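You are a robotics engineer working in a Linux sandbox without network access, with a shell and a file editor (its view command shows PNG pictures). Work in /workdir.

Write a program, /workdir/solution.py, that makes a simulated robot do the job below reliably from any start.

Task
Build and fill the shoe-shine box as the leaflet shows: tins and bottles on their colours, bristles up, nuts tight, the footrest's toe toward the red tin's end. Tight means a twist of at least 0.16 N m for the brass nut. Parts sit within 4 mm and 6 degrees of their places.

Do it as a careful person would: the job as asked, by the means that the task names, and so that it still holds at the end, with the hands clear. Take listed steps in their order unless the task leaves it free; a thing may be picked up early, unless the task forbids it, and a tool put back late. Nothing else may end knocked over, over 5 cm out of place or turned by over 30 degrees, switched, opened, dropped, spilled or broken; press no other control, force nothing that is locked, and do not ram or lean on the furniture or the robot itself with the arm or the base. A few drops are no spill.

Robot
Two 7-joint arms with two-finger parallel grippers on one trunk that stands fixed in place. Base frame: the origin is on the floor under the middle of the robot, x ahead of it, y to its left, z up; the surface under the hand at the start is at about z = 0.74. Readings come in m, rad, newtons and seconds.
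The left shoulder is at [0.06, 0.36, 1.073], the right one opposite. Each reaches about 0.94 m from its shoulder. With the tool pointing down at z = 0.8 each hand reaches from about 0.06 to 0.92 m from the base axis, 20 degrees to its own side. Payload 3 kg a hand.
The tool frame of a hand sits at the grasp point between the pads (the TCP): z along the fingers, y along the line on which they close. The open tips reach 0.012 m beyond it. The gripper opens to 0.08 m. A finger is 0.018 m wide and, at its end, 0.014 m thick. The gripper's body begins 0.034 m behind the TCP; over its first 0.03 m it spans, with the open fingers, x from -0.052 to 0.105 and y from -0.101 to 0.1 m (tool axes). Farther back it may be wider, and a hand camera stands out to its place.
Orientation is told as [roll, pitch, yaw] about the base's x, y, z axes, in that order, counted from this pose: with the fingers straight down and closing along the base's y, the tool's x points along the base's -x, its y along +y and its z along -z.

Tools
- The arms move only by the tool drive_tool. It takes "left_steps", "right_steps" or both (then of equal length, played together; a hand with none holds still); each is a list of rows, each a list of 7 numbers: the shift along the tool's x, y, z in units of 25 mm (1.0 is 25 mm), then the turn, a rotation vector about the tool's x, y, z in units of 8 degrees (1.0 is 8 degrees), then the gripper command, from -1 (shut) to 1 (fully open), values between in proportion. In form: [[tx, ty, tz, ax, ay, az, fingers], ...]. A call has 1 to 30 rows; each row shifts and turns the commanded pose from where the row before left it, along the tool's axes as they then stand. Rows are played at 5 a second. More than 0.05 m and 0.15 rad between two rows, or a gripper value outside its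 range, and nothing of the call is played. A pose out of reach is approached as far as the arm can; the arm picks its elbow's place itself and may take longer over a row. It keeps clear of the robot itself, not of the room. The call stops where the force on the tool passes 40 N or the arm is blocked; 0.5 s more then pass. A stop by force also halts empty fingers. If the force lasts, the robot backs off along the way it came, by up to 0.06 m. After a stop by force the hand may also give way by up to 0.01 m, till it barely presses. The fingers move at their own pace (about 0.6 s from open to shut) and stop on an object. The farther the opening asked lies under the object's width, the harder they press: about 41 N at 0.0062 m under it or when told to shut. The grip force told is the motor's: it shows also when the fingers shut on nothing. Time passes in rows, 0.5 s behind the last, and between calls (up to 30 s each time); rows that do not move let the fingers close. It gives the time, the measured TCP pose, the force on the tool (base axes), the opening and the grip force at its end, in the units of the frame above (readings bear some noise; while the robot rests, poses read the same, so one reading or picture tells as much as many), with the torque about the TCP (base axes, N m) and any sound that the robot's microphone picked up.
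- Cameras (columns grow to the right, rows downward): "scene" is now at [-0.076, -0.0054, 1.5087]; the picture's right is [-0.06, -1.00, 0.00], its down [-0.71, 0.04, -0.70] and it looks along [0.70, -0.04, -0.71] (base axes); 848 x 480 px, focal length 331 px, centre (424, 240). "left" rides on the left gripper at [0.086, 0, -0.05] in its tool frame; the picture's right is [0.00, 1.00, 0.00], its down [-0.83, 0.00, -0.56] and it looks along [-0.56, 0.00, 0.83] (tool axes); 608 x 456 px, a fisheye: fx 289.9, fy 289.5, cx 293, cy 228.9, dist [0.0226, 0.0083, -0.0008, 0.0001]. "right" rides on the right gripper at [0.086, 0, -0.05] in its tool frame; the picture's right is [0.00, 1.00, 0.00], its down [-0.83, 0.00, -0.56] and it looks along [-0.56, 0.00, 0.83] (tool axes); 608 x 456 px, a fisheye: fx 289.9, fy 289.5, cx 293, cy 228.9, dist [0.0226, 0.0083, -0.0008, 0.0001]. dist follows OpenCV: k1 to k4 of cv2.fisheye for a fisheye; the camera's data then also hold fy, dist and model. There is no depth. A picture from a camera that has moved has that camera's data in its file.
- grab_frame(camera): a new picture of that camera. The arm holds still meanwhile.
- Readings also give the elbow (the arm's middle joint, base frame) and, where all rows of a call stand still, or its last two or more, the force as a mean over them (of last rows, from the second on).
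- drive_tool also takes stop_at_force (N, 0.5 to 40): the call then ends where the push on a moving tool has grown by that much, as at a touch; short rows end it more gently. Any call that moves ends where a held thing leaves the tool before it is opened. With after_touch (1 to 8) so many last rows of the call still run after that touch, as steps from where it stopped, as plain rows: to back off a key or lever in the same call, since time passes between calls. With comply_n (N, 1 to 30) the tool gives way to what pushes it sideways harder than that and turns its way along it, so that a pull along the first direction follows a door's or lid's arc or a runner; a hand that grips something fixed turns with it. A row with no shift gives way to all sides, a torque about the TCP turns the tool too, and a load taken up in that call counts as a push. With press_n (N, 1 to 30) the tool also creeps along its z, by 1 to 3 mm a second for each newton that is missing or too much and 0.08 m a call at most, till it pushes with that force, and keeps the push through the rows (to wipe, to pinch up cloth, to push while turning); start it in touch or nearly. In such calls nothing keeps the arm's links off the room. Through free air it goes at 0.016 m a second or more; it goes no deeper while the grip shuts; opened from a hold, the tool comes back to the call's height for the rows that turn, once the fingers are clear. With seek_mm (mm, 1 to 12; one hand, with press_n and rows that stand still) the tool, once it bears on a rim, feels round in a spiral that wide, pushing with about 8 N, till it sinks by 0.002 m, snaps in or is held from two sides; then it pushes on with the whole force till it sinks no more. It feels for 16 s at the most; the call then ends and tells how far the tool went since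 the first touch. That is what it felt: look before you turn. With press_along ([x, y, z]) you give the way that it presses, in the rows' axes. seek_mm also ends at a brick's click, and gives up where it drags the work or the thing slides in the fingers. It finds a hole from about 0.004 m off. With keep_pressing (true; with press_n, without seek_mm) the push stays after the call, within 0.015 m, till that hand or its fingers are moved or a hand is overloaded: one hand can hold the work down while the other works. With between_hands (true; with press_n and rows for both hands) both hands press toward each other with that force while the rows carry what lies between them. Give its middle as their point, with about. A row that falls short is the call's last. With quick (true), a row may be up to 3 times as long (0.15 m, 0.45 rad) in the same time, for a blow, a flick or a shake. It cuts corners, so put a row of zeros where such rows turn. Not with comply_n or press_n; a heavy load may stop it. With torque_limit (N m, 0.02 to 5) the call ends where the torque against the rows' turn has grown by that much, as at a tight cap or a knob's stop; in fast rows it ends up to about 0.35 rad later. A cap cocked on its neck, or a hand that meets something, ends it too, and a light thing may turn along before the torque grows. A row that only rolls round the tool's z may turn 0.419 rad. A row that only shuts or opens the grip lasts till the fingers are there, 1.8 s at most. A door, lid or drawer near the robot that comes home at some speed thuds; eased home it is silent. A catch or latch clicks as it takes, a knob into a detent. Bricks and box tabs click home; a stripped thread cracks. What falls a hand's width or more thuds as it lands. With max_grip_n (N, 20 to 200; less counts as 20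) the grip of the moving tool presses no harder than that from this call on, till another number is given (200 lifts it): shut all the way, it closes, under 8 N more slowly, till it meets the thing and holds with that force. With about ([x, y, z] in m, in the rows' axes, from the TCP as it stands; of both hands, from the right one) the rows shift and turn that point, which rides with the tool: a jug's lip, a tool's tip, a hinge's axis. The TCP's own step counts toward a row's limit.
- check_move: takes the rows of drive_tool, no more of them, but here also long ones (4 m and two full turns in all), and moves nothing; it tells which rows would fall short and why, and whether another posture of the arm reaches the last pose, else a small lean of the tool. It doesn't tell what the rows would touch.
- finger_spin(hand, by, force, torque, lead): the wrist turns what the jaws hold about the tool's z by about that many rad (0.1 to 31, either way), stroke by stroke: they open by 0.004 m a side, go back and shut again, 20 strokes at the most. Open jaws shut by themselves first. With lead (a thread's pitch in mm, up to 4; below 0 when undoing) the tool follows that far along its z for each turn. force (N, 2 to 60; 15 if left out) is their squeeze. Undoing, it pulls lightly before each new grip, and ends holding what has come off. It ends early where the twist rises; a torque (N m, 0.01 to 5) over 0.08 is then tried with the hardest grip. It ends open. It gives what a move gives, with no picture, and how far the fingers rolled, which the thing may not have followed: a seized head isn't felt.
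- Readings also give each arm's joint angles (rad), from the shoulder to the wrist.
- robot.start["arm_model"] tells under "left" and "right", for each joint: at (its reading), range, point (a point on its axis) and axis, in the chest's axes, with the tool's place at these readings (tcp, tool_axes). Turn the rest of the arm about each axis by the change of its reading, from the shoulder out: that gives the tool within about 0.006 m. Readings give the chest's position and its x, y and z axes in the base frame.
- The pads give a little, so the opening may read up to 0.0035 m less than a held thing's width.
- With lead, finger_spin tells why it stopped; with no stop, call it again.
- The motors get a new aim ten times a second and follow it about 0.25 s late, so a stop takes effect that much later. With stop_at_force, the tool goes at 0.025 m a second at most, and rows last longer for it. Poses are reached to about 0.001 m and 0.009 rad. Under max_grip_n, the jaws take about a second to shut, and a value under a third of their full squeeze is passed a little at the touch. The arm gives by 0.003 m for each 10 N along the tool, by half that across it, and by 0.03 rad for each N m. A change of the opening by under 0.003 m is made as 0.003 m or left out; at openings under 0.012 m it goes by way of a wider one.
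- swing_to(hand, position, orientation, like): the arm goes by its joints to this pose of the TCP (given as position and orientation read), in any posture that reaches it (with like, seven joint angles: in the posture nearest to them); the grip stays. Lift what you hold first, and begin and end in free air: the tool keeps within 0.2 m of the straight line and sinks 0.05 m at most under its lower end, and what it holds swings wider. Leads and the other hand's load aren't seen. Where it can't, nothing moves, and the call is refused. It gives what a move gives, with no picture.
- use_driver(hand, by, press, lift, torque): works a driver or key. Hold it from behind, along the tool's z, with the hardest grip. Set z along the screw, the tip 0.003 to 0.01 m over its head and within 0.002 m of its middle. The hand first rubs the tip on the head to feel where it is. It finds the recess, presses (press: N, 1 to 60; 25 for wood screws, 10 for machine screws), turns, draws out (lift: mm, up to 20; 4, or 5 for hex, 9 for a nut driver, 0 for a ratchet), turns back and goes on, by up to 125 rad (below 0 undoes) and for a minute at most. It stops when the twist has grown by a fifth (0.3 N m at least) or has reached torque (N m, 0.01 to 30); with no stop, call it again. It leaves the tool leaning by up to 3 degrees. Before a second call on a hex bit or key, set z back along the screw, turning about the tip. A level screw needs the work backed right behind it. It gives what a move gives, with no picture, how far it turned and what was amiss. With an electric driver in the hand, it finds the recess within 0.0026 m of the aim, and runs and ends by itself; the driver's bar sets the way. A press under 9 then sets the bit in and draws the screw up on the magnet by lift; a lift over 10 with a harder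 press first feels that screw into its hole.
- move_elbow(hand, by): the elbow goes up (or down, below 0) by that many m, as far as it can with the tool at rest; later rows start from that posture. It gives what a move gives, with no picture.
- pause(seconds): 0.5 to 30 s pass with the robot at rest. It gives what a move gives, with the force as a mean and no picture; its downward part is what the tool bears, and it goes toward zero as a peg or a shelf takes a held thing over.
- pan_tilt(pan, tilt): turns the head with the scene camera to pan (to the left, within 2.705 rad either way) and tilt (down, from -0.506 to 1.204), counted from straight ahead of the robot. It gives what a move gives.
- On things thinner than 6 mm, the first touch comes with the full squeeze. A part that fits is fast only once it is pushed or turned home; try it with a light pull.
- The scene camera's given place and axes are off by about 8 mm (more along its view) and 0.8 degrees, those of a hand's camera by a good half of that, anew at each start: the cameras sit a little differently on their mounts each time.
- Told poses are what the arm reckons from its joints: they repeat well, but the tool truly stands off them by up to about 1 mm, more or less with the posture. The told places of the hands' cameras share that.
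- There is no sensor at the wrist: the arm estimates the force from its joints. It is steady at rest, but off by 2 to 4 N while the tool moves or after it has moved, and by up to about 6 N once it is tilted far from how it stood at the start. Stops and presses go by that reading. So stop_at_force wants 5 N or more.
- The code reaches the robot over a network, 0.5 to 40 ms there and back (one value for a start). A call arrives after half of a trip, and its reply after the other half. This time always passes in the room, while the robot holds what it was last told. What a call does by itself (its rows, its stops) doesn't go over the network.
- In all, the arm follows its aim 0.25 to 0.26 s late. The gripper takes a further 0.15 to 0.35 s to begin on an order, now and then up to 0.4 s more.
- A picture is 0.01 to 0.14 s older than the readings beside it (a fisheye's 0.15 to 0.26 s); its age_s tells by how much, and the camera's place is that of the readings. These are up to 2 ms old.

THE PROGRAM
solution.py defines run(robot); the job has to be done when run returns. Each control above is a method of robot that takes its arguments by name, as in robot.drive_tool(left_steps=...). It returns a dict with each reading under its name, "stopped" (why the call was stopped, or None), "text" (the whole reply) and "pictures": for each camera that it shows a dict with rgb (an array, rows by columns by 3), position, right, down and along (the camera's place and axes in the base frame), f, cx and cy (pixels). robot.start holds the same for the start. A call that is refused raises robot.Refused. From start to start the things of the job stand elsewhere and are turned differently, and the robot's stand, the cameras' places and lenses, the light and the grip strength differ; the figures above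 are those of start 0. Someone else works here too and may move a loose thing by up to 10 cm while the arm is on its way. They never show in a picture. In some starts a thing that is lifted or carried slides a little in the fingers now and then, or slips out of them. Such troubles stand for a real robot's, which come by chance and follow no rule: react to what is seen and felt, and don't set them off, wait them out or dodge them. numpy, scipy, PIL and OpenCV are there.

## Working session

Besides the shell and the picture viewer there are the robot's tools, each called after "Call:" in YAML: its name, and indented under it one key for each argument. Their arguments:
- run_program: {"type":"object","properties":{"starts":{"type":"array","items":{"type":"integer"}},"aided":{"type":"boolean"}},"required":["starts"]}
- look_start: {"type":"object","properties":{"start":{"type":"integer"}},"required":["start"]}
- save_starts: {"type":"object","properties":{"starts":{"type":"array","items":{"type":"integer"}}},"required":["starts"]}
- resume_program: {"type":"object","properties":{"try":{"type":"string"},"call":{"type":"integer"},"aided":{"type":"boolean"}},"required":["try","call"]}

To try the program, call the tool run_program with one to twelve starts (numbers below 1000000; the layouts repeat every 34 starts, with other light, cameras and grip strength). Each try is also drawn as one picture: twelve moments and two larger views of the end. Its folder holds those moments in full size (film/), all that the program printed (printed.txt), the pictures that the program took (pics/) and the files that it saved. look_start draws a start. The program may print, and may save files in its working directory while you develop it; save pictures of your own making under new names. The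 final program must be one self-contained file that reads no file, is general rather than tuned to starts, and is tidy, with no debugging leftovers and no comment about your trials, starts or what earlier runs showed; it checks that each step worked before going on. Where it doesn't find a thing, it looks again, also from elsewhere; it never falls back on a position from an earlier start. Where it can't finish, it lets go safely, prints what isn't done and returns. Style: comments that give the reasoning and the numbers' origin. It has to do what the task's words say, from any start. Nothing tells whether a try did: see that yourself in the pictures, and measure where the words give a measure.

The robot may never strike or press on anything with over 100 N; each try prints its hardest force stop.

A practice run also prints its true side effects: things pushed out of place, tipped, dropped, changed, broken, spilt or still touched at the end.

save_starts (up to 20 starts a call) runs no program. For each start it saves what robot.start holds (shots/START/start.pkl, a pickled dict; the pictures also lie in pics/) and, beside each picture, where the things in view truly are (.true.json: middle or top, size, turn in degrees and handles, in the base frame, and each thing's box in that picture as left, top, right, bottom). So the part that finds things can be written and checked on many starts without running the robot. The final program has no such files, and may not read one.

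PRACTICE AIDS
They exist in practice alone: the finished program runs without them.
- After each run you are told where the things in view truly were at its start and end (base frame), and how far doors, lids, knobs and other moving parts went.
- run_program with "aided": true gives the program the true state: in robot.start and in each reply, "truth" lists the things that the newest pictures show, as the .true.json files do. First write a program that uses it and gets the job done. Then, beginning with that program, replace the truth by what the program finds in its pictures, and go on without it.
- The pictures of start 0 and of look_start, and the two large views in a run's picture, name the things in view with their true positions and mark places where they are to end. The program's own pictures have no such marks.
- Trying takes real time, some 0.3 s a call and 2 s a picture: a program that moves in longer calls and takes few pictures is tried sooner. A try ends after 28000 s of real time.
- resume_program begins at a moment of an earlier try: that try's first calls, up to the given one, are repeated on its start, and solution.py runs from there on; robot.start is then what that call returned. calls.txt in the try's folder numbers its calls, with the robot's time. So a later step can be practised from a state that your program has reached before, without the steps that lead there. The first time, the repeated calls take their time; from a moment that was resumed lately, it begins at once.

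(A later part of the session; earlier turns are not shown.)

```bash
cd /workdir/dev; sed -n 261,520p src/70_job.py
```

```text
        if arm.gap < 2 * MM:
            raise Trouble(f'the {arm.load.kind} has slipped out')
        self.scene.fit_held(arm.load, arm.pose, arm.gap, views)
        arm.hold = inverse(arm.pose) @ arm.load.pose

    def check_hold(self, arm):
        """Looks at the thing in the fingers and at what it is to be set on."""
        views = self.looks(arm)
        for other in self.scene.things:
            if other.place and other.kind in ('end board', 'bridge') and arm.load.kind in ('bridge', 'nut', 'footrest'):
                self.scene.refit(other, views)
        self.fit_hold(arm, views)

    def lower(self, arm, goal, mouth, feel):
        """Lowers the held thing from over its holder's mouth. Returns how far above its seat it stays."""
        thing, tool = arm.load, goal @ inverse(arm.hold)

        def height():
            return arm.pose[2, 3] - tool[2, 3]

        if self.scene.obstacles(thing).clearance(tool, padded_hand(arm.gap)) < -3 * MM:
            raise Trouble(f'the {thing.kind} has slid so that the hand has no room')
        if not arm.settle(shift(z=mouth + 5 * MM) @ tool):
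            raise Trouble(f'the hand does not get to where the {thing.kind} goes')
        if is_long(thing.kind):
            # Caught at one end, a long part swings in the fingers before any force shows. The cameras see that.
            arm.drive([shift(z=mouth - 7 * MM) @ tool], step=2 * MM, stop_at_force=TOUCH)
            expected = thing.pose
            self.check_hold(arm)
            if height() > mouth - 3 * MM or carry(thing.pose - expected, thing.shape.corners)[:, 2].max() > 4 * MM:
                return mouth
        arm.drive([shift(z=-3 * MM) @ tool], step=2 * MM, stop_at_force=TOUCH)
        if feel and height() > mouth - 3 * MM:
            arm.drive([arm.aim] * 5, press_n=10, seek_mm=3, press_along=[float(v) for v in -arm.pose[2, :3]])
            arm.told_aim = arm.told
        if SEATED < height() < mouth - 2 * MM and thing.kind != 'nut':
            arm.drive([shift(z=-height() - 4 * MM) @ arm.aim], step=2 * MM, stop_at_force=PUSH)
        return height()

    def set_down(self, arm, pose, place=None):
        """Sets the held thing down at a pose, or into the place that this stands for, with a new look each time it catches."""
        scene, thing = self.scene, arm.load
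        mouth = place.mouth if place else RACK_MOUTH
        on_stud = place is not None and thing.kind == 'nut'
        like = inverse(place.goal(scene)) @ pose if place else None

        def goal():
            return place.goal(scene) @ like if place else pose

        for attempt, (along, across) in enumerate(ATTEMPTS if is_long(thing.kind) else ATTEMPTS[:3]):
            over = shift(z=mouth + HOVER) @ goal() @ inverse(arm.hold)
            if attempt:
                arm.move([shift(z=over[2, 3] - arm.aim[2, 3]) @ arm.aim, over], step=8 * MM)
            elif self.go(arm, over):
                self.watch(arm)
            else:
                raise Trouble(f'the hand does not get to where the {thing.kind} goes')
            self.check_hold(arm)
            # Feeling round for the holder drags the loose base along, so it is not done often.
            feel = on_stud or (place is not None and attempt in (1, 2))
            if self.lower(arm, goal() @ shift(along * MM, across * MM), mouth, feel) < SEATED + THREAD * on_stud:
                return
        raise Trouble(f'the {thing.kind} does not go down')

    def let_go(self, arm, width):
        thing, arm.load = arm.load, None
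        thing.pose = rested(thing.shape, thing.pose)
        # Under 12 mm the fingers would first open wider of their own accord.
        arm.grip(max(width + 2 * RELEASE, 12.5 * MM))
        arm.back_off()

    def carry(self, thing, leg):
        tool = self.approach(thing, leg)
        if tool is None:
            return
        origin = tool @ inverse(leg.grasp.pose)
        self.pick_up(thing, leg, tool)
        if leg.grasp.rough:
            # It is laid on open ground, and looked at anew there.
            self.go(leg.arm, shift(z=HOVER) @ leg.goal @ leg.grasp.pose)
            return self.free(leg.arm)
        try:
            if leg.then:
                self.hand_over(thing, leg)
                leg, origin = leg.then, None
            self.set_down(leg.arm, leg.goal, leg.place)
        except Trouble:
            if self.still_holds(leg.arm):
                self.scene.failures.append(leg.goal @ leg.grasp.pose)
                self.put_back(thing, leg, origin)
            raise
        thing.place = leg.place
        if thing.kind == 'nut' and leg.place and leg.grasp.is_square:
            leg.arm.load = None
            self.spin(leg.arm, thing, leg.grasp, THREAD)
        else:
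            self.let_go(leg.arm, leg.grasp.width)
        self.confirm(leg.arm, thing)

    def put_back(self, thing, leg, origin):
        """Sets a thing down where it came from or, if it has changed hands since, on a free spot."""
        arm = leg.arm
        arm.move([shift(z=15 * MM) @ arm.aim], step=8 * MM)
        if origin is None:
            origin = refuge(self.arms, self.scene.obstacles(thing), thing, leg)
        self.set_down(arm, origin)
        self.let_go(arm, leg.grasp.width)
        self.confirm(arm, thing)

    def still_holds(self, arm):
        arm.call('pause', seconds=1)
        if arm.load and arm.gap < 2 * MM:
            arm.load.lose(dropped=True)
            arm.load = None
        return arm.load is not None

    def confirm(self, arm, thing):
        """Looks at a thing that the hand has just left, and at those that were placed before it."""
        scene, views = self.scene, self.looks(arm)
        score = scene.refit(thing, views)
        # A placed part was felt to sit, and may show poorly for glare, shade and its neighbours.
        if (score is not None and score < (GONE if thing.place else FOUND)) or (thing.place and not thing.place.holds(scene, thing)):
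            self.review(thing.centre, 0.1, 0.21)
        elif thing.place:
            thing.sure = True
        for other in scene.things:
            # Bottles and the dauber stand tall in low rings, and a passing part can knock them out.
            if other.place and other is not thing and is_tall(other.kind) and scene.seems_gone(other, views, 0.8):
                return self.review(other.centre, 0.1, 0.21)

    # -- The nuts -----------------------------------------------------------

    def spin(self, arm, nut, grasp, height):
        """Runs a nut down its stud from this height over the bridge, until it bears and stands a tight nut's twist."""
        place, goal = nut.place, nut.place.goal(self.scene)
        # The hand, the nut and the stud were each seen to a millimetre or so; the one in the middle is the best guess.
        middle = np.median([arm.pose[:2, 3], nut.pose[:2, 3], goal[:2, 3]], 0)
        twist, twists = arm.twist, 0

        def stand_ready():
            # The strokes leave the hand at any twist, a millimetre aside, and lagging behind the nut.
            arm.grip(grasp.width + 3 * SPARE)
            arm.twist_to(twist)
            arm.settle(downward(*middle, goal[2, 3] + grasp.pose[2, 3] + height, heading((arm.pose @ DOWN)[:2, 0])), 0.5 * MM)

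        stand_ready()
        for torque in TWISTS:
            reply = arm.call('finger_spin', hand=arm.side, by=min(2 * np.pi * height / PITCH + 4, 31),
                             lead=PITCH / MM, torque=torque, force=20)
            arm.told_aim, rolled = arm.told, abs(reply['fingers rolled'])
            height = max(height - PITCH * rolled / (2 * np.pi), 0)
            twists = twists + 1 if 'torque asked' in (reply['stopped'] or '') else 0
            stand_ready()
            # Fingers that rub may end a call too, so it takes two in a row: the second one
            # at once or, as weak fingers slide round a tight nut, with the whole thread run down.
            stuck = twists > 1 and (rolled < 1 or height == 0)
            if stuck or (reply['stopped'] and not twists):
                break
        # A nut that jams with half its thread still to go is cocked.
        place.tight = stuck and height < THREAD / 2
        nut.pose = goal if place.tight else shift(z=height) @ goal
        arm.back_off()

    def tighten(self, place):
        """Takes hold of a nut that is on its stud already."""
        nut = place.filler(self.scene)
        station = Station(self.arms, self.scene.obstacles(nut), alike('nut', nut.pose), GRASPS['nut'], square=True)
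        leg = plan_leg(station, station)
        if not leg:
            raise Trouble('no hand reaches the nut')
        tool = self.approach(nut, leg)
        if tool is not None:
            leg.arm.settle(tool @ shift(z=-20 * MM))
            leg.arm.move([tool], step=4 * MM, stop_at_force=TOUCH)
            self.spin(leg.arm, nut, leg.grasp, np.clip(nut.pose[2, 3] - place.goal(self.scene)[2, 3], 0, THREAD))
            self.confirm(leg.arm, nut)

    # -- The whole ----------------------------------------------------------

    def advance(self, places):
        """Does the next thing that brings one of these places nearer to being done."""
        scene = self.scene
        if scene.lost:
            thing = scene.lost[0]
            self.hunt(thing, 0.22 if places[0].tries >= TRIES / 2 else 0.27)
            # A search of the whole table is worth making only twice.
            places[0].tries += 1 if thing.pose is not None else TRIES / 2 + 1
            return
        if places[0].filler(scene):
            places[0].tries += 1
            return self.tighten(places[0])
        place, thing, leg = choose_leg(self.arms, scene, places)
        place.tries += 1
        if not leg:
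            parts = [t for t in scene.things if t.kind == place.kind and not t.place]
            place.tries += 2
            self.review(parts[int(place.tries) % len(parts)].centre, 0.125, 0.21)
        elif not (thing.sure or (thing.clear and is_level(thing.pose))):
            # One picture does not tell how a thing leans.
            self.review(thing.centre, 0.07, 0.19)
        else:
            self.carry(thing, leg)

    def free(self, arm):
        """Draws a hand back after trouble. What it still holds is lowered onto whatever is under it."""
        if self.still_holds(arm):
            thing = arm.load
            arm.drive([shift(z=-0.3) @ arm.aim], step=5 * MM, stop_at_force=TOUCH)
            arm.load = None
            thing.lose(dropped=True)
        arm.grip(max(arm.opening, arm.gap + 2 * RELEASE, 12.5 * MM))
        if arm.drive([arm.aim @ shift(z=-60 * MM)], step=8 * MM, stop_at_force=PUSH):
            arm.unwind()

    def undone(self):
        """The places of the first step that is not done."""
        steps = ([place for place in step if not place.is_done(self.scene)] for step in self.scene.steps)
        return next((places for places in steps if places), [])

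    def build(self):
        """Works through the leaflet, and looks the box over when all is done."""
        looked_over = False
        while (places := self.undone()) or not looked_over:
            if any(place.tries > TRIES for place in places):
                return
            try:
                looked_over = not places
                if places:
                    self.advance(places)
                else:
                    self.review(carry(self.scene.base.pose, UP * 60 * MM), 0.16, 0.3)
            except Trouble as trouble:
                print(f'Trying again: {trouble}.')
                for arm in self.arms:
                    if not arm.is_parked:
                        self.free(arm)


def run(robot):
    job = Job(robot)
    try:
        job.survey()
        job.build()
        for arm in job.arms:
            job.park(arm)
    except Trouble as trouble:
        print(f'Stopped: {trouble}.')
    left = [place.kind for place in job.scene.places if not place.is_done(job.scene)]
    print('Not done: ' + ', '.join(left) + '.' if left else 'The box is built and filled.')
```

```bash
cd /workdir/dev; cat src/40_world.py src/47_scene.py
```

```text
# ---------------------------------------------------------------------------
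# What stands where
# ---------------------------------------------------------------------------

BOARD_Z, TABLE_Z = -14 * MM, -26 * MM   # the work board that the kit lies on, and the table
WORK_BOARD = Shape(block(-205, 134, -440, 440, -26, -14, 'beech'))
LEAFLET = Shape(Solid(oblong(0, 186, -210, 210), oblong(145, 148, -210, 210), 0, 265, 'white'))

# The racks are part of the work board. Each is given by the pose of the part that stands in it.
ALONG_Y = turn(z=90 * DEG)
RACKS = [(kind, shift(x * MM, y * MM, z * MM) @ ALONG_Y) for kind, x, y, z in (
    ('divider', -165, 300, -14), ('side board', -115, 300, -14), ('side board', -65, 300, -14),
    ('end board', 5, 255, -14), ('end board', 90, 355, -14), ('bridge', -160, 0, -4))]
SOCKETS = shift(0, -340 * MM, 0) @ turn(z=-90 * DEG)
FITTINGS = Shape(
    *[block(x - 10, x + 10, y + end * reach - 7, y + end * reach + 7, -14, 2) for end in (-1, 1) for x, y, reach in
      ((-165, 300, 97), (-115, 300, 97), (-65, 300, 97), (5, 255, 50), (90, 355, 50))],
    *[block(-186, -134, end * 80 - 5, end * 80 + 5, -14, 4) for end in (-1, 1)],
    *[rod(8.5, -14, 0, None, 0, y) for y in (-310, -370)],
    *[rod(4, -14, -2, None, -165, y) for y in (-345, -400)])
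BIN = Shape(block(20, 260, 470, 660, -26, 110))


def ground(points):
    """The height of the base, the work board or the table under each point."""
    x, y = points[..., 0], points[..., 1]
    on_base = (abs(x) < BASE.high[0]) & (abs(y) < BASE.high[1])
    on_board = (x > WORK_BOARD.low[0]) & (x < WORK_BOARD.high[0]) & (abs(y) < WORK_BOARD.high[1])
    return np.where(on_base, 0.0, np.where(on_board, BOARD_Z, TABLE_Z))


def rested(shape, pose):
    """The pose, raised if it sinks into the ground."""
    corners = carry(pose, shape.corners)
    return shift(z=max(0.0, (ground(corners) - corners[:, 2]).max())) @ pose


class Thing:
    """A part or a fixture. pose is None while it is lost; place is where it sits in the box, once it does."""

    def __init__(self, kind, pose=None, shape=None):
        self.kind, self.pose, self.place = kind, pose, None
        self.shape = shape or SHAPES[kind]
        self.last_seen = self.last_place = None
        self.clear = True      # it looked as it should when it was found
        self.sure = False      # confirmed from close by and from several sides
        self.dropped = False   # it may have fallen, and so may lie any way up
        # Once in its place it is not doubted. A tin cannot topple out of its ring, and hardly shows in the box's shade.
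        self.trusted = 'tin' in kind

    @property
    def centre(self):
        return carry(self.pose, self.shape.centre)

    def lose(self, dropped=False):
        self.last_seen, self.last_place, self.dropped = self.centre, self.place, self.dropped or dropped
        self.pose, self.place, self.sure = None, None, False


class Obstacles:
    """Points on everything that stands above the ground, and the tool poses at which something went wrong before."""

    def __init__(self, things, failures):
        self.failures = failures
        points = np.vstack([carry(t.pose, t.shape.points) for t in things if t.pose is not None] +
                           [WORK_BOARD.edges[:, :3]])
        # The flat tops of base and board are left to ground(), which is exact and quicker.
        flat = (abs(points[:, 2] - ground(points)) < MM) & (abs(ground(points + 6 * MM) - ground(points - 6 * MM)) < MM)
        self.points = points[~flat & (points[:, 2] > TABLE_Z)].astype(np.float32)

    def clearance(self, pose, blocks, enough=12 * MM, standing=False):
        """The least distance, up to enough, between these blocks at a pose and anything else (but the ground, if they stand on it)."""
        corners = carry(pose, blocks[:, CORNERS])
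        least = enough if standing else min(enough, (corners[..., 2] - ground(corners)).min())
        low, high = corners.min((0, 1)) - enough, corners.max((0, 1)) + enough
        near = self.points[self.points[:, 2] > low[2]]
        near = near[((near > low) & (near < high)).all(1)]
        return min(least, block_distance(carry(inverse(pose), near), blocks))


CORNERS = np.array([(x, y, z) for x in (0, 1) for y in (2, 3) for z in (4, 5)])


def block_distance(points, blocks):
    if len(points) == 0:
        return np.inf
    outside = [np.maximum(blocks[:, 2 * k, None] - points[:, k], points[:, k] - blocks[:, 2 * k + 1, None]) for k in range(3)]
    return np.maximum(np.maximum(outside[0], outside[1]), outside[2]).min()


def blocks_apart(one, other, pose):
    """The least gap between two sets of blocks, the other at this pose in the axes of the one."""

    def gaps(fixed, moved, pose):
        corners = carry(pose, moved[:, CORNERS])
        return np.maximum(fixed[:, None, ::2] - corners.max(1), corners.min(1) - fixed[:, None, 1::2]).max(-1)

    return np.maximum(gaps(one, other, pose), gaps(other, one, inverse(pose)).T).min()


def padded_hand(opening):
    """The hand's blocks in metres. Parts far from the fingers stray more when the hand is a little turned."""
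    pads = np.array([0.5] * 6 + [3, 3, 4, 4, 8, 12])
    return (hand_blocks(opening) + pads[:, None] * (-1, 1, -1, 1, -1, 1)) * MM


def bounding_block(shape):
    return np.stack([shape.low, shape.high], 1).reshape(1, 6)
# ---------------------------------------------------------------------------
# The scene: what the pictures have shown of every part
# ---------------------------------------------------------------------------

# Likeness from which a part counts as plainly seen and as found, and under which it is in doubt and gone.
CLEAR, FOUND, DOUBTFUL, GONE = 0.5, 0.36, 0.2, 0.08

# How a part may lie about, as turns about its x axis in degrees: upright, over the work board's
# edge or against the leaflet, on its side, upside down. The footrest tips over its row of pegs.
# The rarer a stance is, the more it has to beat the others by in likeness.
LEANS = {'tin': {0: 0, 22: 0.02, 90: 0.2, 180: 0.28}, 'nut': {0: 0, 24: 0.04, 90: 0.1, 180: 0.1},
         'bottle': {0: 0, 32: 0.03, 55: 0.03, 90: 0}, 'dauber': {0: 0, 40: 0.03, 70: 0.03, 94: 0},
         'brush': {0: 0, 22: 0.03, 90: 0.08, 180: 0.1}, 'footrest': {0: 0, 52: 0, -52: 0, 180: 0.08},
         'bridge': {0: 0, 90: 0.05}, 'divider': {0: 0, 45: 0.05, 90: 0}, 'board': {0: 0, 45: 0.05, 90: 0}}

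PAD = np.array([(x, 0, z) for x in range(-8, 9, 2) for z in range(-6, 12, 2)]) * MM   # points on a finger's pad, in the tool's axes


def is_round(kind):
    return kind.split()[-1] in ('tin', 'bottle', 'dauber', 'nut')


def is_tall(kind):
    return kind.split()[-1] in ('bottle', 'dauber')


def is_long(kind):
    return SHAPES[kind].radius > 60 * MM


def odd_leans(thing):
    """Every way in which a fallen part may lie on others: rolled about its length, and with one end up to 80 mm higher."""
    rolls = range(-165 if thing.kind == 'footrest' else 0, 181, 15)
    pitches = [0] if is_round(thing.kind) else np.arange(-3, 4) * 14 * MM / thing.shape.radius
    return [(turn(y=pitch) @ turn(x=roll * DEG), 0.25) for roll in rolls for pitch in pitches]


def around(point, reach):
    return point[0] - reach, point[0] + reach, point[1] - reach, point[1] + reach


def within(point, region):
    return region[0] < point[0] < region[1] and region[2] < point[1] < region[3]


def is_level(pose):
    return tilt(pose) < 2 * DEG


class Scene:
    def __init__(self):
        self.base = Thing('base', np.eye(4), BASE)
        self.leaflet = Thing('leaflet', None, LEAFLET)
        self.fixtures = [self.base, self.leaflet, Thing('fittings', np.eye(4), FITTINGS), Thing('bin', np.eye(4), BIN)]
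        self.things = [Thing(kind) for kind in (*SEATS, 'nut', 'nut', 'footrest')] + [Thing(*rack) for rack in RACKS]
        self.steps = leaflet_steps()
        self.places = [place for step in self.steps for place in step]
        self.failures = []

    def obstacles(self, *without):
        return Obstacles([t for t in self.fixtures + self.things if t not in without], self.failures)

    def others(self, *without):
        """What may hide a part."""
        return [(t.shape, t.pose) for t in [self.base, *self.things] if t.pose is not None and t not in without]

    @property
    def lost(self):
        return [t for t in self.things if t.pose is None]

    def find_leaflet(self, views):
        """The leaflet stands behind the box, facing the robot. Returns whether it was found."""

        def best(poses):
            return max([fitted(views, LEAFLET, pose, (3, 6, 1, 0.1, 0.1, 1), self.others()) for pose in poses],
                       key=lambda found: found[1], default=(None, 0))

        stances = stances_of(LEAFLET, np.eye(4), np.arange(-14, 15) * DEG)
        pose, support = best(sweep(views, LEAFLET, stances, (0.21, 0.33, -0.09, 0.09), lambda points: [TABLE_Z], 8))
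        if pose is not None:
            # Its long foot fixes all but the place along that line, which only its two sides show.
            pose, support = best([pose @ shift(y=y) for y in np.arange(-0.24, 0.24, 10 * MM)])
        self.leaflet.pose = pose
        return support > 0.4

    def base_in(self, views):
        """The base's pose as the views show it, or None. It is loose and slides under a few newtons."""
        old = self.base.pose
        level = frame(old[:3, 3] * (1, 1, 0), (0, 0, heading(old[:, 0])))
        pose, support = tracked(views, BASE, [level], (1, 1, 0.7, 0.12, 0.12, 0.2), (4, 4, 0.7, 0.12, 0.12, 1), self.others(self.base))
        return pose if support > 0.2 else None

    def track_base(self, views):
        """Moves the base, with all that is in it, to where the views show it. Returns whether they do."""
        pose = self.base_in(views)
        if pose is not None:
            for thing in self.things:
                if thing.place:
                    thing.pose = pose @ inverse(self.base.pose) @ thing.pose
            self.base.pose = pose
        return pose is not None

    def fit_held(self, thing, tool, gap, views):
        """Corrects the pose of a thing between the pads, by the hand's own view and, if there is one, one from the side.

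        It can only slide and swing in the plane of the pads, the tool's x-z plane. Returns how well it then shows.
        """
        others, shape, start = self.others(thing), thing.shape, thing.pose

        def rarity(slide, swing):
            # As a rule it has stayed put. If not, it has mostly slid downward, and that by any length.
            slide = np.maximum(slide / MM, (-np.inf, -np.inf, -11)) * (1, 1, 0.3)
            return 0.02 * np.linalg.norm(slide, axis=-1) + min(0.01 * abs(swing) / DEG, 0.06)

        def belies_gap(pose, slides):
            # What lies between the pads has to be as wide as they stand apart, or up to 3.5 mm wider.
            inner, outer = (shape.depth(carry(inverse(pose), carry(tool, PAD + (0, width / 2, 0)) - slides[:, None])).max(1)
                            for width in (gap - 3 * MM, gap + 5 * MM))
            return (inner < 0) | (outer > 0)

        slides = np.array([(x, 0, z) for x in range(-32, 33) for z in range(-32, 33)]) * MM @ tool[:3, :3].T
        slides = slides[np.linalg.norm(slides - np.clip(slides, -20 * MM * UP, -5 * MM * UP), axis=1) < 11.5 * MM]
        belied = belies_gap(start, slides)
        # An end board that hangs by its stud swings farther, and spins about the stud too.
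        by_stud = thing.kind == 'end board' and gap < 8 * MM
        most, spins, give = (48 * DEG, np.arange(-24, 25, 4) * DEG, 2) if by_stud else (30 * DEG, [0], 0.5)
        # From one swing to the next, the thing's far end moves by about 1.5 mm.
        count = round(most / np.clip(1.5 * MM / shape.radius, 1.2 * DEG, 4 * DEG))
        rough = []
        for swing, spin in itertools.product(np.arange(-count, count + 1) * most / count, spins):
            pose = tool @ turn(y=swing) @ inverse(tool) @ start @ turn(z=spin)
            scores = shifted_scores(views, shape, pose, slides) - 0.2 * (rarity(slides, 3 * swing) + 0.3 * belied)
            rough += [(scores[k], swing, frame(slides[k]) @ pose) for k in np.argsort(-scores)[:30]]
        rough.sort(key=lambda guess: -guess[0])
        guesses = distinct(shape.corners, [start] + [pose for _, swing, pose in rough if swing == 0], 4, 2.5 * MM)
        guesses = distinct(shape.corners, guesses + [pose for _, _, pose in rough], 7, 2.5 * MM)
        found = []
        for guess in guesses:
            pose, support = fitted(views, shape, guess, (1.2, 0.4, 1.2, give, 0.7, give, 3), others, False, tool)
            change, score = inverse(tool) @ pose @ inverse(start) @ tool, 0.6 * likeness(views, shape, pose, others)[0] + 0.4 * support
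            doubt = rarity(tool[:3, :3] @ change[:3, 3], rotation_vector(change)[1]) + 0.3 * belies_gap(pose, np.zeros((1, 3)))[0]
            found.append((score - doubt, score, pose))
        _, score, thing.pose = max(found, key=lambda entry: entry[0])
        return score

    def refit(self, thing, views, wide=False):
        """Corrects a part's pose by the views. Returns its likeness, or None if they show too little of it."""
        others, guesses = self.others(thing), [thing.pose]
        if thing.place:
            spreads = (1.2, 1.2, 1, 0.7, 0.7, 0.7)
            if thing.kind == 'nut' and not thing.place.tight:
                guesses = [shift(z=height * MM) @ thing.place.goal(self) for height in (0, 3, 6)]
        else:
            spreads = (3, 3, 0.7, 0.3, 0.3, 2) if is_level(thing.pose) else (3, 3, 2, 4, 4, 4)
        poses = [fitted(views, thing.shape, guess, spreads, others, wide)[0] for guess in guesses]
        (score, shown), pose = max([(likeness(views, thing.shape, pose, others), pose) for pose in poses], key=lambda found: found[0])
        if shown < 0.4:
            return None
        if is_round(thing.kind):
            # No picture tells a round part's roll, so it keeps the one that its grasp was planned for.
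            pose = pose @ turn(z=-heading((inverse(thing.pose) @ pose)[:2, 0]))
        if score > DOUBTFUL:
            thing.pose = rested(thing.shape, pose)
        return score

    def seems_gone(self, thing, views, least_shown):
        """Whether a part that was felt and seen to sit in its place is plainly not there."""
        score, shown = likeness(views, thing.shape, thing.pose, self.others(thing))
        return score < GONE and shown > least_shown and not thing.trusted

    def misfit(self, shape, pose, without):
        """How far (m) a pose is from one in which a part could rest: sunk into something, afloat, or about to topple."""
        points, centre = carry(pose, shape.points), carry(pose, shape.centre)
        inner = carry(pose, shape.skin[:, :3] - 1.5 * MM * shape.skin[:, 3:])
        touch = ground(points) - points[:, 2]
        depth = touch.max()
        for other in self.fixtures + self.things:
            if other.pose is not None and other is not without:
                if np.linalg.norm(other.centre - centre) < shape.radius + other.shape.radius:
                    back = inverse(other.pose)
                    into = other.shape.depth(carry(back, points))
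                    touch = np.maximum(touch, into)
                    # Pins, sockets and racks reach into the parts that they hold. Two like parts at
                    # one pose only touch with their skins, so the room that they share counts too.
                    if other.kind != 'fittings':
                        depth = max(depth, into.max(), 50 * MM * np.mean(other.shape.depth(carry(back, inner)) > 0) - 5 * MM)
        # Its middle has to lie over the points on which it bears, or nearly does.
        bearing = cv2.convexHull(np.float32(points[touch > min(touch.max(), 0) - 3.5 * MM, :2] / MM))
        overhang = -cv2.pointPolygonTest(bearing, tuple(centre[:2] / MM), True) * MM
        return max(depth, -touch.max(), min(overhang, 8 * MM))

    def sightings(self, thing, views, region, odd=False):
        """Poses in a region that look like this part, in its usual stances or in the odd ones, each with the stance's rarity."""
        shape, others = thing.shape, self.others(thing)
        # What falls into the filled box comes to lie on the parts there; elsewhere, on the tins, the bridge or the side boards.
        heaps = [0.012, 0.024, 0.036, 0.048] if any(t.place for t in self.things) else []
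        heaps += [t.pose[2, 3] + BRIDGE_HEIGHT * MM for t in self.things if t.place and t.kind == 'bridge']
        beside = [0.009, 0.028] if thing.dropped and not odd else []
        # Holders keep a part at heights that the sweep does not try.
        held = [pose for kind, pose in RACKS if kind == thing.kind] + [
            shift(z=share * place.mouth) @ place.goal(self) for place in self.places for share in (0, 0.5) if place.kind == thing.kind]

        def levels(points):
            heights = np.unique(ground(points))
            return [*heights, *(heaps[odd::1 + odd] if heights.max() == 0 else beside)]

        usual = [(turn(x=lean * DEG), rarity) for lean, rarity in LEANS[thing.kind.split()[-1]].items()]
        for lean, rarity in odd_leans(thing) if odd else usual:
            # The far end of a part moves by 7 mm from one stance to the next.
            radius = shape.radius * (np.sin(tilt(lean)) if is_round(thing.kind) else 1)
            yaws = np.linspace(0, 2 * np.pi, max(1, int(2 * np.pi * radius / (7 * MM))), endpoint=False)
            poses = sweep(views, shape, stances_of(shape, lean, yaws), region, levels, 1 if odd else 4)
            upright = is_level(lean) and not odd
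            for pose in poses + held if upright else poses:
                pose = fitted(views, shape, pose, (3, 3, 1.2, 0.3, 0.3, 4) if upright else (3, 3, 3, 7, 7, 4), others)[0]
                # That a part has left its place takes plain proof.
                strayed = thing.last_place and apart(pose, thing.last_place.goal(self))[0] > 5 * MM
                yield pose, rarity * (0.2 if thing.dropped else 1) + 0.1 * bool(strayed)

    def search(self, things, views, region):
        """Gives lost parts the poses that explain the views best, the clearest first."""

        def merit(thing, pose, rarity):
            score, shown = likeness(views, thing.shape, pose, self.others(thing))
            # Up to 3 mm of misfit are within the errors. One view alone does not tell a part's height.
            return score - rarity - 0.04 * max(self.misfit(thing.shape, pose, thing) / MM - 3, 0) - 0.3 * max(1.5 - shown, 0)

        poses = {}
        for thing in things:
            if thing.kind not in poses:
                found = poses[thing.kind] = list(self.sightings(thing, views, region))
                # The odd stances are many, so they are tried only round the spot where a part fell, and only in need.
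                if thing.dropped and within(thing.last_seen, region) and not any(merit(thing, *one) > CLEAR + 0.15 for one in found):
                    found += self.sightings(thing, views, region, odd=True)
        queue = [[merit(thing, *found), thing, *found] for thing in things for found in poses[thing.kind]]
        while queue := sorted((entry for entry in queue if entry[1].pose is None and entry[0] > FOUND), key=lambda entry: -entry[0]):
            score, thing, pose, rarity = queue[0]
            # Parts found meanwhile may have taken its room.
            queue[0][0] = merit(thing, pose, rarity)
            if queue[0][0] > score - 0.01:
                thing.pose, thing.clear = rested(thing.shape, pose), score > CLEAR

    def update(self, views, region):
        """Checks what is known of a region against the views, and searches it for what is missing."""
        self.track_base(views)
        unclear = []
        for thing in self.things:
            if thing.pose is None or not within(thing.centre, region):
                continue
            if thing.place and thing.sure:
                if self.seems_gone(thing, views, 1.2):
                    thing.lose()
                continue
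            score = self.refit(thing, views, wide=not thing.place)
            if score is not None and score < (GONE if thing.place else CLEAR):
                unclear += [(thing, thing.pose)] * bool(score > DOUBTFUL)
                thing.lose()
        self.search(self.lost, views, region)
        for thing, pose in unclear:
            if thing.pose is None and self.misfit(thing.shape, pose, thing) < 5 * MM:
                thing.pose = pose
        self.take_stock()

    def take_stock(self):
        """Notes which parts sit in their places."""
        for place in self.places:
            sitting = [t for t in self.things if t.kind == place.kind and t.pose is not None and place.holds(self, t)]
            for thing in self.things:
                if thing.place is place or thing in sitting[:1]:
                    thing.place = place if thing in sitting[:1] else None
```

```bash
cd /workdir/dev; cat x3.py; echo ------; cat x7.py; echo ------; cat x8.py; echo -----; cat t53.py; echo ----; cat lg.sh; cat t21.py
```

```text
import pickle,time,traceback
np.set_printoptions(suppress=True,precision=1,linewidth=200)
NAMES={'small black polish tin':'black tin','small brown polish tin':'brown tin','small red polish tin':'red tin','white lotion bottle':'white bottle','blue lotion bottle':'blue bottle','round dauber':'dauber','buffing brush':'brush','bridge board':'bridge','cast footrest':'footrest','brass nut':'nut','pale divider':'divider','side board':'side board','end board':'end board'}
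MAXT,MAXTROUBLE=4000,25
class Enough(BaseException): pass
D=dict(trouble=0,depth=0,t=0,n=0,calls=0,truth=None,job=None,tag='')
def log(*a):
    with open('log.txt','a') as f: print('%4d %6.1f'%(D['calls'],D['t']),' '*D['depth'],*a,file=f)
def ps(T): return '-' if T is None else '%s t%.1f y%.1f'%(T[:3,3]*1000,tilt(T)/DEG,heading(T[:2,0])/DEG)
def brief(a):
    if isinstance(a,Thing): return a.kind
    if isinstance(a,Place): return 'P:'+a.kind
    if isinstance(a,Arm): return a.side
    if isinstance(a,Leg): return '%s c%.1f g%s l%.0f %s'%(a.arm.side,a.cost,a.grasp.pose[:3,3]*1000,np.arctan2(-a.grasp.pose[0,2],-a.grasp.pose[2,2])/DEG,'place' if a.place else 'via '+ps(a.goal))
    if isinstance(a,np.ndarray): return ps(a) if a.shape==(4,4) else str(a*1000)
    if isinstance(a,list): return '[%s]'%','.join(brief(b) for b in a) if a and not isinstance(a[0],View) else ''
    if isinstance(a,float): return '%.4f'%a
    return '' if isinstance(a,Grasp) else str(a)
def wrap(cls,name,ret=False):
    f=getattr(cls,name)
    def g(self,*a,**k):
        log(name,*[brief(b) for b in a]); D['trouble']+=name in('free','hunt'); D['depth']+=1; D['tag']=name
        try: r=f(self,*a,**k)
        except Trouble as e: log('TROUBLE',name,str(e)[:300]); raise
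        finally: D['depth']-=1
        if ret: log(' ->',brief(r))
        return r
    setattr(cls,name,g)
for n in 'review hunt carry set_down spin tighten free hand_over put_back'.split(): wrap(Job,n)
for n in 'lower'.split(): wrap(Job,n,True)
def terr(th):
    j=D['job']
    if not D['truth'] or th.pose is None or 'B' not in D: return ''
    c=[(carry(inverse(D['B']),t['centre']),t) for t in D['truth'] if NAMES.get(t['name'])==th.kind]
    if not c: return 'unseen'
    q,t=min(c,key=lambda e:np.linalg.norm(e[0]-th.centre)); return 'err%s T%s Y%s'%((th.centre-q)*1000,t.get('tilt'),t.get('yaw'))
class Spy:
    def __init__(s,r): s.r=r; s.start=r.start; s.Refused=r.Refused
    def __getattr__(s,name):
        def g(**k):
            r=getattr(s.r,name)(**k); D['calls']+=1; D['t']=r.get('time',D['t'])
            if D['t']>MAXT or D['trouble']>MAXTROUBLE: raise Enough()
            if name=='grab_frame' and r.get('truth'):
                D['truth']=r['truth']; c=[t for t in r['truth'] if t['name']=='bridge board']
                if c and 'B' not in D: D['B']=shift(c[0]['centre'][0]+.16,c[0]['centre'][1],.766)
            if name=='move_elbow': log('elbow',k['hand'])
            elif r.get('stopped') or r.get('heard') or name=='finger_spin' or 'seek_mm' in k or any('out of reach' in a for a in r):
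                h='left' if 'left_steps' in k or k.get('hand')=='left' else 'right'
                log('  *',name,{a:b for a,b in k.items() if not a.endswith('steps')},{a:b for a,b in r.items() if not a.startswith(('left_','right_','chest','truth','pictures','text','head','time'))},r.get(h+'_wrist_force'),r.get(h+'_finger_gap'))
            return r
        return g
_look=Arm.look
def look(a,*near):
    v=_look(a,*near); D['n']+=1; sc=D['job'].scene
    ok,jpg=cv2.imencode('.png',v.rgb.astype(np.uint8))
    pickle.dump(dict(view={k:w for k,w in v.__dict__.items() if k not in('smooth','slopes','in_front','rgb')}|dict(mount=v.mount.copy()),png=jpg,tool=a.pose,gap=a.gap,things=[(t.kind,t.pose,bool(t.place)) for t in sc.things],base=sc.base.pose,leaflet=sc.leaflet.pose,hold=a.hold if a.load else None,load=a.load and sc.things.index(a.load),truth=D['truth'],B=D.get('B'),box=a.box),open('v_%03d.pkl'%D['n'],'wb'))
    log('look',D['n'],a.side,'gap %.1f'%(a.gap*1000),'q7 %.0f'%(a.read('joint angles')[6]/DEG),'model %.0f bend %.0f'%(a.sign*a.posture(a.pose)[1]/DEG,a.posture(a.pose)[2]/DEG),'q56',np.round(np.array(a.read('joint angles'))[4:6]/DEG),'elb',(a.elbow-a.balls(a.pose)[-1])*1000//1,'miss %.1f %.1f'%(apart(a.pose,a.aim)[0]*1000,apart(a.pose,a.aim)[1]/DEG)); return v
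Arm.look=look
_refit=Scene.refit
def refit(s,th,views,wide=False):
    old=th.pose; r=_refit(s,th,views,wide)
    log('refit',th.kind,'P' if th.place else '','None' if r is None else '%.2f d%s a%.1f'%(r,(th.centre-carry(old,th.shape.centre))*1000,apart(old,th.pose)[1]/DEG),terr(th) if r else ''); return r
Scene.refit=refit
_track=Scene.base_in
def track(s,views):
    r=_track(s,views); log('base',*(['-'] if r is None else [r[:3,3]*1000,rotation_vector(r)/DEG*10])); return r
Scene.base_in=track
_search=Scene.search
def search(s,things,views,region):
    t0=time.time(); _search(s,things,views,region)
    for t in things: log('found',t.kind,ps(t.pose),'' if t.pose is None else '%.2f'%likeness(views,t.shape,t.pose,s.others(t))[0],terr(t))
    if things: log('search took %.0f'%(time.time()-t0),'leaflet',ps(s.leaflet.pose))
Scene.search=search
_hold=Scene.fit_held
def hold(s,th,tool,gap,views):
    P=th.pose; e=terr(th); r=_hold(s,th,tool,gap,views); d=inverse(tool)@th.pose@inverse(P)@tool
    log('hold',th.kind,'%d %.2f'%(len(views),r),d[:3,3]*1000,rotation_vector(d)/DEG,'before',e.split('T')[0],'after',terr(th)); return r
Scene.fit_held=hold
_side=side_view
def side_view(a,sc,m):
    t0=time.time(); w=_side(a,sc,m); log('side','%.1fs'%(time.time()-t0),ps(w)); return w
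wrap(Arm,'unwind')
_travel=Job.travel
def travel(j,a,g):
    r=_travel(j,a,g)
    if not r: log('NOTRAVEL',a.side,ps(g),ps(a.pose),np.round(np.array(a.read('joint angles'))/DEG))
    return r
Job.travel=travel
_cal=Job.calibrate_arm
def cal(j,a,g):
    r=_cal(j,a,g); log('calibrated',a.side,a.box[:3,3]*1000,a.mount[:3,3]*1000,a.gain*100); return r
Job.calibrate_arm=cal
_init=Job.__init__
def init(j,robot):
    D['job']=j; _init(j,Spy(robot))
Job.__init__=init
_run=run
def run(robot):
    try: _run(robot)
    except Enough: log('ENOUGH'); print('cut short')
    except Exception: log(traceback.format_exc()); raise
    sc=D['job'].scene; log('END',[(p.kind,p.tries) for p in sc.places if p.tries>1],[p.kind for p in sc.places if not p.is_done(sc)])
------
# practice only: topples each chosen part once, to try the recovery
MAXT,MAXTROUBLE=7000,70
DROP={'divider':(0,1),'side board':(0,1),'end board':(0,1),'brush':(58,30),'red tin':(60,45),'footrest':(58,40),'nut':(60,45)}
KEEP={'red tin','brush','divider','side board','end board','bridge','nut','footrest'}
_pick=Job.pick_up
def pick(j,th,leg,tool):
    _pick(j,th,leg,tool)
    if th.kind in DROP and leg.place:
        lean,h=DROP.pop(th.kind); a=leg.arm; ob=j.scene.obstacles(th); best=(np.inf,None,0)
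        for n,P in enumerate(free_spots(ob,th,leg.goal)):
            for S in SYMMETRIES[th.kind]:
                for sg in (-1,1):
                    if is_round(th.kind): Q=P@S@inverse(a.hold)@turn(y=sg*lean*DEG)@a.hold
                    else: Q=P@S@turn(x=sg*lean*DEG)
                    Q[:2,3]=P[:2,3]
                    Q=shift(z=BOARD_Z-carry(Q,th.shape.corners)[:,2].min()+h*MM)@Q
                    for up in range(0,60 if lean else 1,10):
                        T=shift(z=up*MM)@Q@inverse(a.hold)
                        if ob.clearance(T,padded_hand(a.gap+.02 if lean else .07))>4*MM: break
                    else: continue
                    flat=P@S@shift(y=-sg*.01,z=4*MM)@turn(x=sg*90*DEG)
                    c=a.effort(T[None])[0]+.1*n+up/20+3*(ob.clearance(flat,bounding_block(th.shape),standing=True)<8*MM)
                    if c<best[0]: best=(c,T,-sg*(P@S)[:3,1])
        log('DROP',th.kind,'%.1f'%best[0],ps(best[1]))
        if best[1] is None: return
        T=best[1]
        j.go(a,shift(z=0 if lean else .03)@T)
        if not lean: a.drive([shift(z=-.003)@T],step=3*MM,stop_at_force=7)
        th.lose(dropped=True); a.load=None
        if lean: a.grip(min(leg.grasp.width+.03,.08))
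        else:
            a.grip(.05); top=th.shape.solids[0].corners[:,2].max()
            T=shift(z=BOARD_Z+top+.005-T[2,3])@T
            a.drive([T,frame(best[2]*(.045 if top<.05 else .055))@T],step=12*MM,stop_at_force=15)
        a.back_off(.08); a.grip(0.03)
        raise Trouble('dropped for practice')
Job.pick_up=pick
_undone=Job.undone
def undone(j):
    for step in j.scene.steps:
        for p in list(step):
            if p.kind not in KEEP: step.remove(p)
            elif p.tries>13 and not p.is_done(j.scene) and p.kind not in('end board','bridge'):
                log('SKIP',p.kind); step.remove(p)
                for t in j.scene.lost: j.scene.things.remove(t)
    return _undone(j)
Job.undone=undone
------
# practice only: lets parts go at random moments of their carry, to try the recovery
import random
MAXT,MAXTROUBLE=7000,70
PROB={'tin':.25,'bottle':.25,'dauber':.25,'brush':.4,'divider':.4,'board':.3,'bridge':.4,'nut':.3,'footrest':.4}
_init8=Job.__init__
def init8(j,robot):
    random.seed(int(np.asarray(robot.start['pictures']['scene']['rgb'],np.int64).sum())); D['dropped']=set(); _init8(j,robot)
Job.__init__=init8
_set8=Job.set_down
def set8(j,a,pose,place=None):
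    th=a.load
    if place and id(th) not in D['dropped']:
        D['dropped'].add(id(th))
        if random.random()<PROB[th.kind.split()[-1]]:
            over=shift(z=place.mouth+HOVER)@pose@inverse(a.hold); j.park(a.other); a.raise_elbow()
            way=route(a,j.scene.obstacles(th),over); share=min(1,random.uniform(.1,1.3))
            a.drive(way[:max(2,int(share*len(way)))],step=25*MM)
            log('DROP',th.kind,'%.2f'%share,ps(th.pose))
            th.lose(dropped=True); a.load=None
            a.grip(max(a.gap+.012,.02)); raise Trouble('dropped for practice')
    _set8(j,a,pose,place)
Job.set_down=set8
_hunt8=Job.hunt
def hunt8(j,th,d):
    _hunt8(j,th,d)
    if th.pose is None: raise Enough()
Job.hunt=hunt8
-----
# recovery planning on sampled drops: t53.py file kinds(comma or all) [indices]
from phys import *
def desc(L):
    g=L.grasp.pose
    return f"{L.arm.side[0]}{L.cost:.0f}"+'R'*L.grasp.rough+'S'*L.grasp.pivots+'H'*bool(L.then)+('' if L.place or (L.then and L.then.place) else '>%s'%(L.goal[:2,3]*1000).round().astype(int).tolist())
def load(c):
    A,sc,B=world(c['layout'])
    for t,(p,pl,dr) in zip(sc.things,c['things']): t.pose,t.place,t.dropped=p,None if pl is None else sc.places[pl],dr
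    for p in sc.places: p.tight=True
    return A,sc
def recover(A,sc,out):
    for n in range(14):
        if not any(t.dropped and not t.place for t in sc.things): return True
        P=next(P for P in([p for p in s if not p.filler(sc)] for s in sc.steps) if P)
        place,th,L=choose_leg(A,sc,P)
        if not L: out.append('NONE '+place.kind); return False
        if th.dropped or not L.place: out.append(th.kind.split()[0][:4]+':'+desc(L))
        if L.__class__.__name__=='Drag':
            th.pose=L.goal; Phys(sc,[th]).run(1); continue
        l=L.then or L; th.pose,th.place=l.goal,l.place
        if L.grasp.rough: th.dropped=True
        if any(t.dropped and not t.place for t in sc.things): Phys(sc,[t for t in sc.things if t.dropped and not t.place]).run(.8)
    out.append('LOOP'); return False
if __name__=='__main__':
  C=pickle.load(open(sys.argv[1],'rb'))
  for n,c in enumerate(C):
    if sys.argv[2]!='all' and not any(k in c['kind'] for k in sys.argv[2].split(',')): continue
    if sys.argv[3:] and str(n) not in sys.argv[3:]: continue
    A,sc=load(c); out=[]; t0=time.time()
    if any(t.pose[2,3]<-.1 for t in sc.things): ok=False; out=['FLOOR']
    else: ok=recover(A,sc,out)
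    print('ok  ' if ok else 'FAIL',sys.argv[1][2],n,c['kind'],'|',c['text'],'|',' '.join(out),'%.0fs'%(time.time()-t0),flush=True)
----
#!/bin/bash
# lg.sh run from to
awk -v a=${2:-0} -v b=${3:-99999} '$2>=a && $2<=b' /workdir/runs/$1/log.txt | sed -e "s/(\(right\|left\) hand): the force on the tool changed.*got\"//; s/, \"\(left\|right\) joints allow[^]]*\]//; s/{'stop_at_force': \([0-9]*\)} {'stopped': \"stopped in/F\1/; s/{'hand.*'force': 20}//; s/{'press_n[^}]*}/SEEK/; s/the twist at the wrist rose to the torque asked for/TWIST/; s/; the commanded pose is now the measured one//g; s/, 'stopped in row[^}]*}/}/; s/  */ /g; s/\[ /[/g" | cut -c1-${W:-170}
from lib import *
from lay import things
class FR: start={'left_position':[0,0,0],'left_orientation':[0,0,0],'right_position':[0,0,0],'right_orientation':[0,0,0],'left_finger_gap':.03,'right_finger_gap':.03}
Arm.elbow=property(lambda a:a.balls(a.pose)[-1])
def world(i):
    tr=things(i); c=[t for t in tr if t['name']=='bridge board'][0]['centre']; B=shift(c[0]+.16,c[1],.767)
    A=[Arm(FR,s) for s in ('right','left')]
    for a in A: a.box=B
    A[0].other,A[1].other=A[::-1]
    sc=Scene(); sc.leaflet.pose=shift(.165,0.03,-.026)
    f=glob.glob(f'/workdir/dev/s_*start{i}.pkl')
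    if f:
        P,sc.leaflet.pose=pickle.load(open(f[0],'rb'))
        for t,(k,T) in zip(sc.things,P): t.pose=rested(t.shape,T)
        return A,sc,B
    for t in tr:
        k=NAMES[t['name']]; c=carry(inverse(B),t['centre'])+(0,0,.001)
        if any(w.kind==k and w.pose is not None and np.linalg.norm(w.centre-c)<.006 for w in sc.things): continue
        w=[w for w in sc.things if w.kind==k and w.pose is None][0]
        R=turn(z=t['yaw']*DEG)
        if t['tilt']>80: R=turn(y=t['tilt']*DEG) if c[0]>.1 else turn(x=t['tilt']*DEG)
        w.pose=frame(c)@R@frame(-w.shape.centre)
        if t['tilt']>80: sc.leaflet.pose=shift(.18,0.08,-.026)
    return A,sc,B
if __name__=='__main__':
  for i in map(int,sys.argv[1:]):
    A,sc,B=world(i); t=time.time(); out=[]; worst=0
    for step in leaflet_steps():
        while P:=[p for p in step if not p.filler(sc)]:
            t1=time.time(); place,th,L=choose_leg(A,sc,P); worst=max(worst,time.time()-t1)
            if not L or len(out)>12: out.append(f'{place.kind}: NONE!!!'); th=[w for w in sc.things if w.kind==place.kind and not w.place][0]; th.pose=place.goal(sc); th.place=place; continue
            g=L.grasp.pose
            if L.cost>3.5 or not L.place or tilt(th.pose)>.2: out.append(f"{th.kind}:{L.arm.side[0]} {L.cost:.1f} t{tilt(th.pose)/DEG:.0f} g{(g[:3,3]*1000).round().astype(int).tolist()} l{np.arccos(-g[2,2])/DEG:.0f} b{L.arm.posture(L.start@g)[2]/DEG:.0f},{L.arm.posture(L.goal@g)[2]/DEG:.0f}"+('' if L.place else f' via{(L.goal[:2,3]*1000).round()} t{tilt(L.goal)/DEG:.0f}'))
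            a=L.arm; a.told_aim=a.box@shift(z=.03)@L.start@g; a.load,a.hold,a.opening=th,inverse(g),0
            a.reading={**a.reading,a.side+'_joint angles':[0]*6+[a.sign*a.posture(a.aim)[1]]}
            route(a,sc.obstacles(th),shift(z=(place.mouth if L.place else RACK_MOUTH)+HOVER)@L.goal@g)
            th.pose=L.goal; th.place=L.place
    print(i,B[:2,3],'%.0fs max %.0f'%(time.time()-t,worst),' | '.join(out),flush=True)
```

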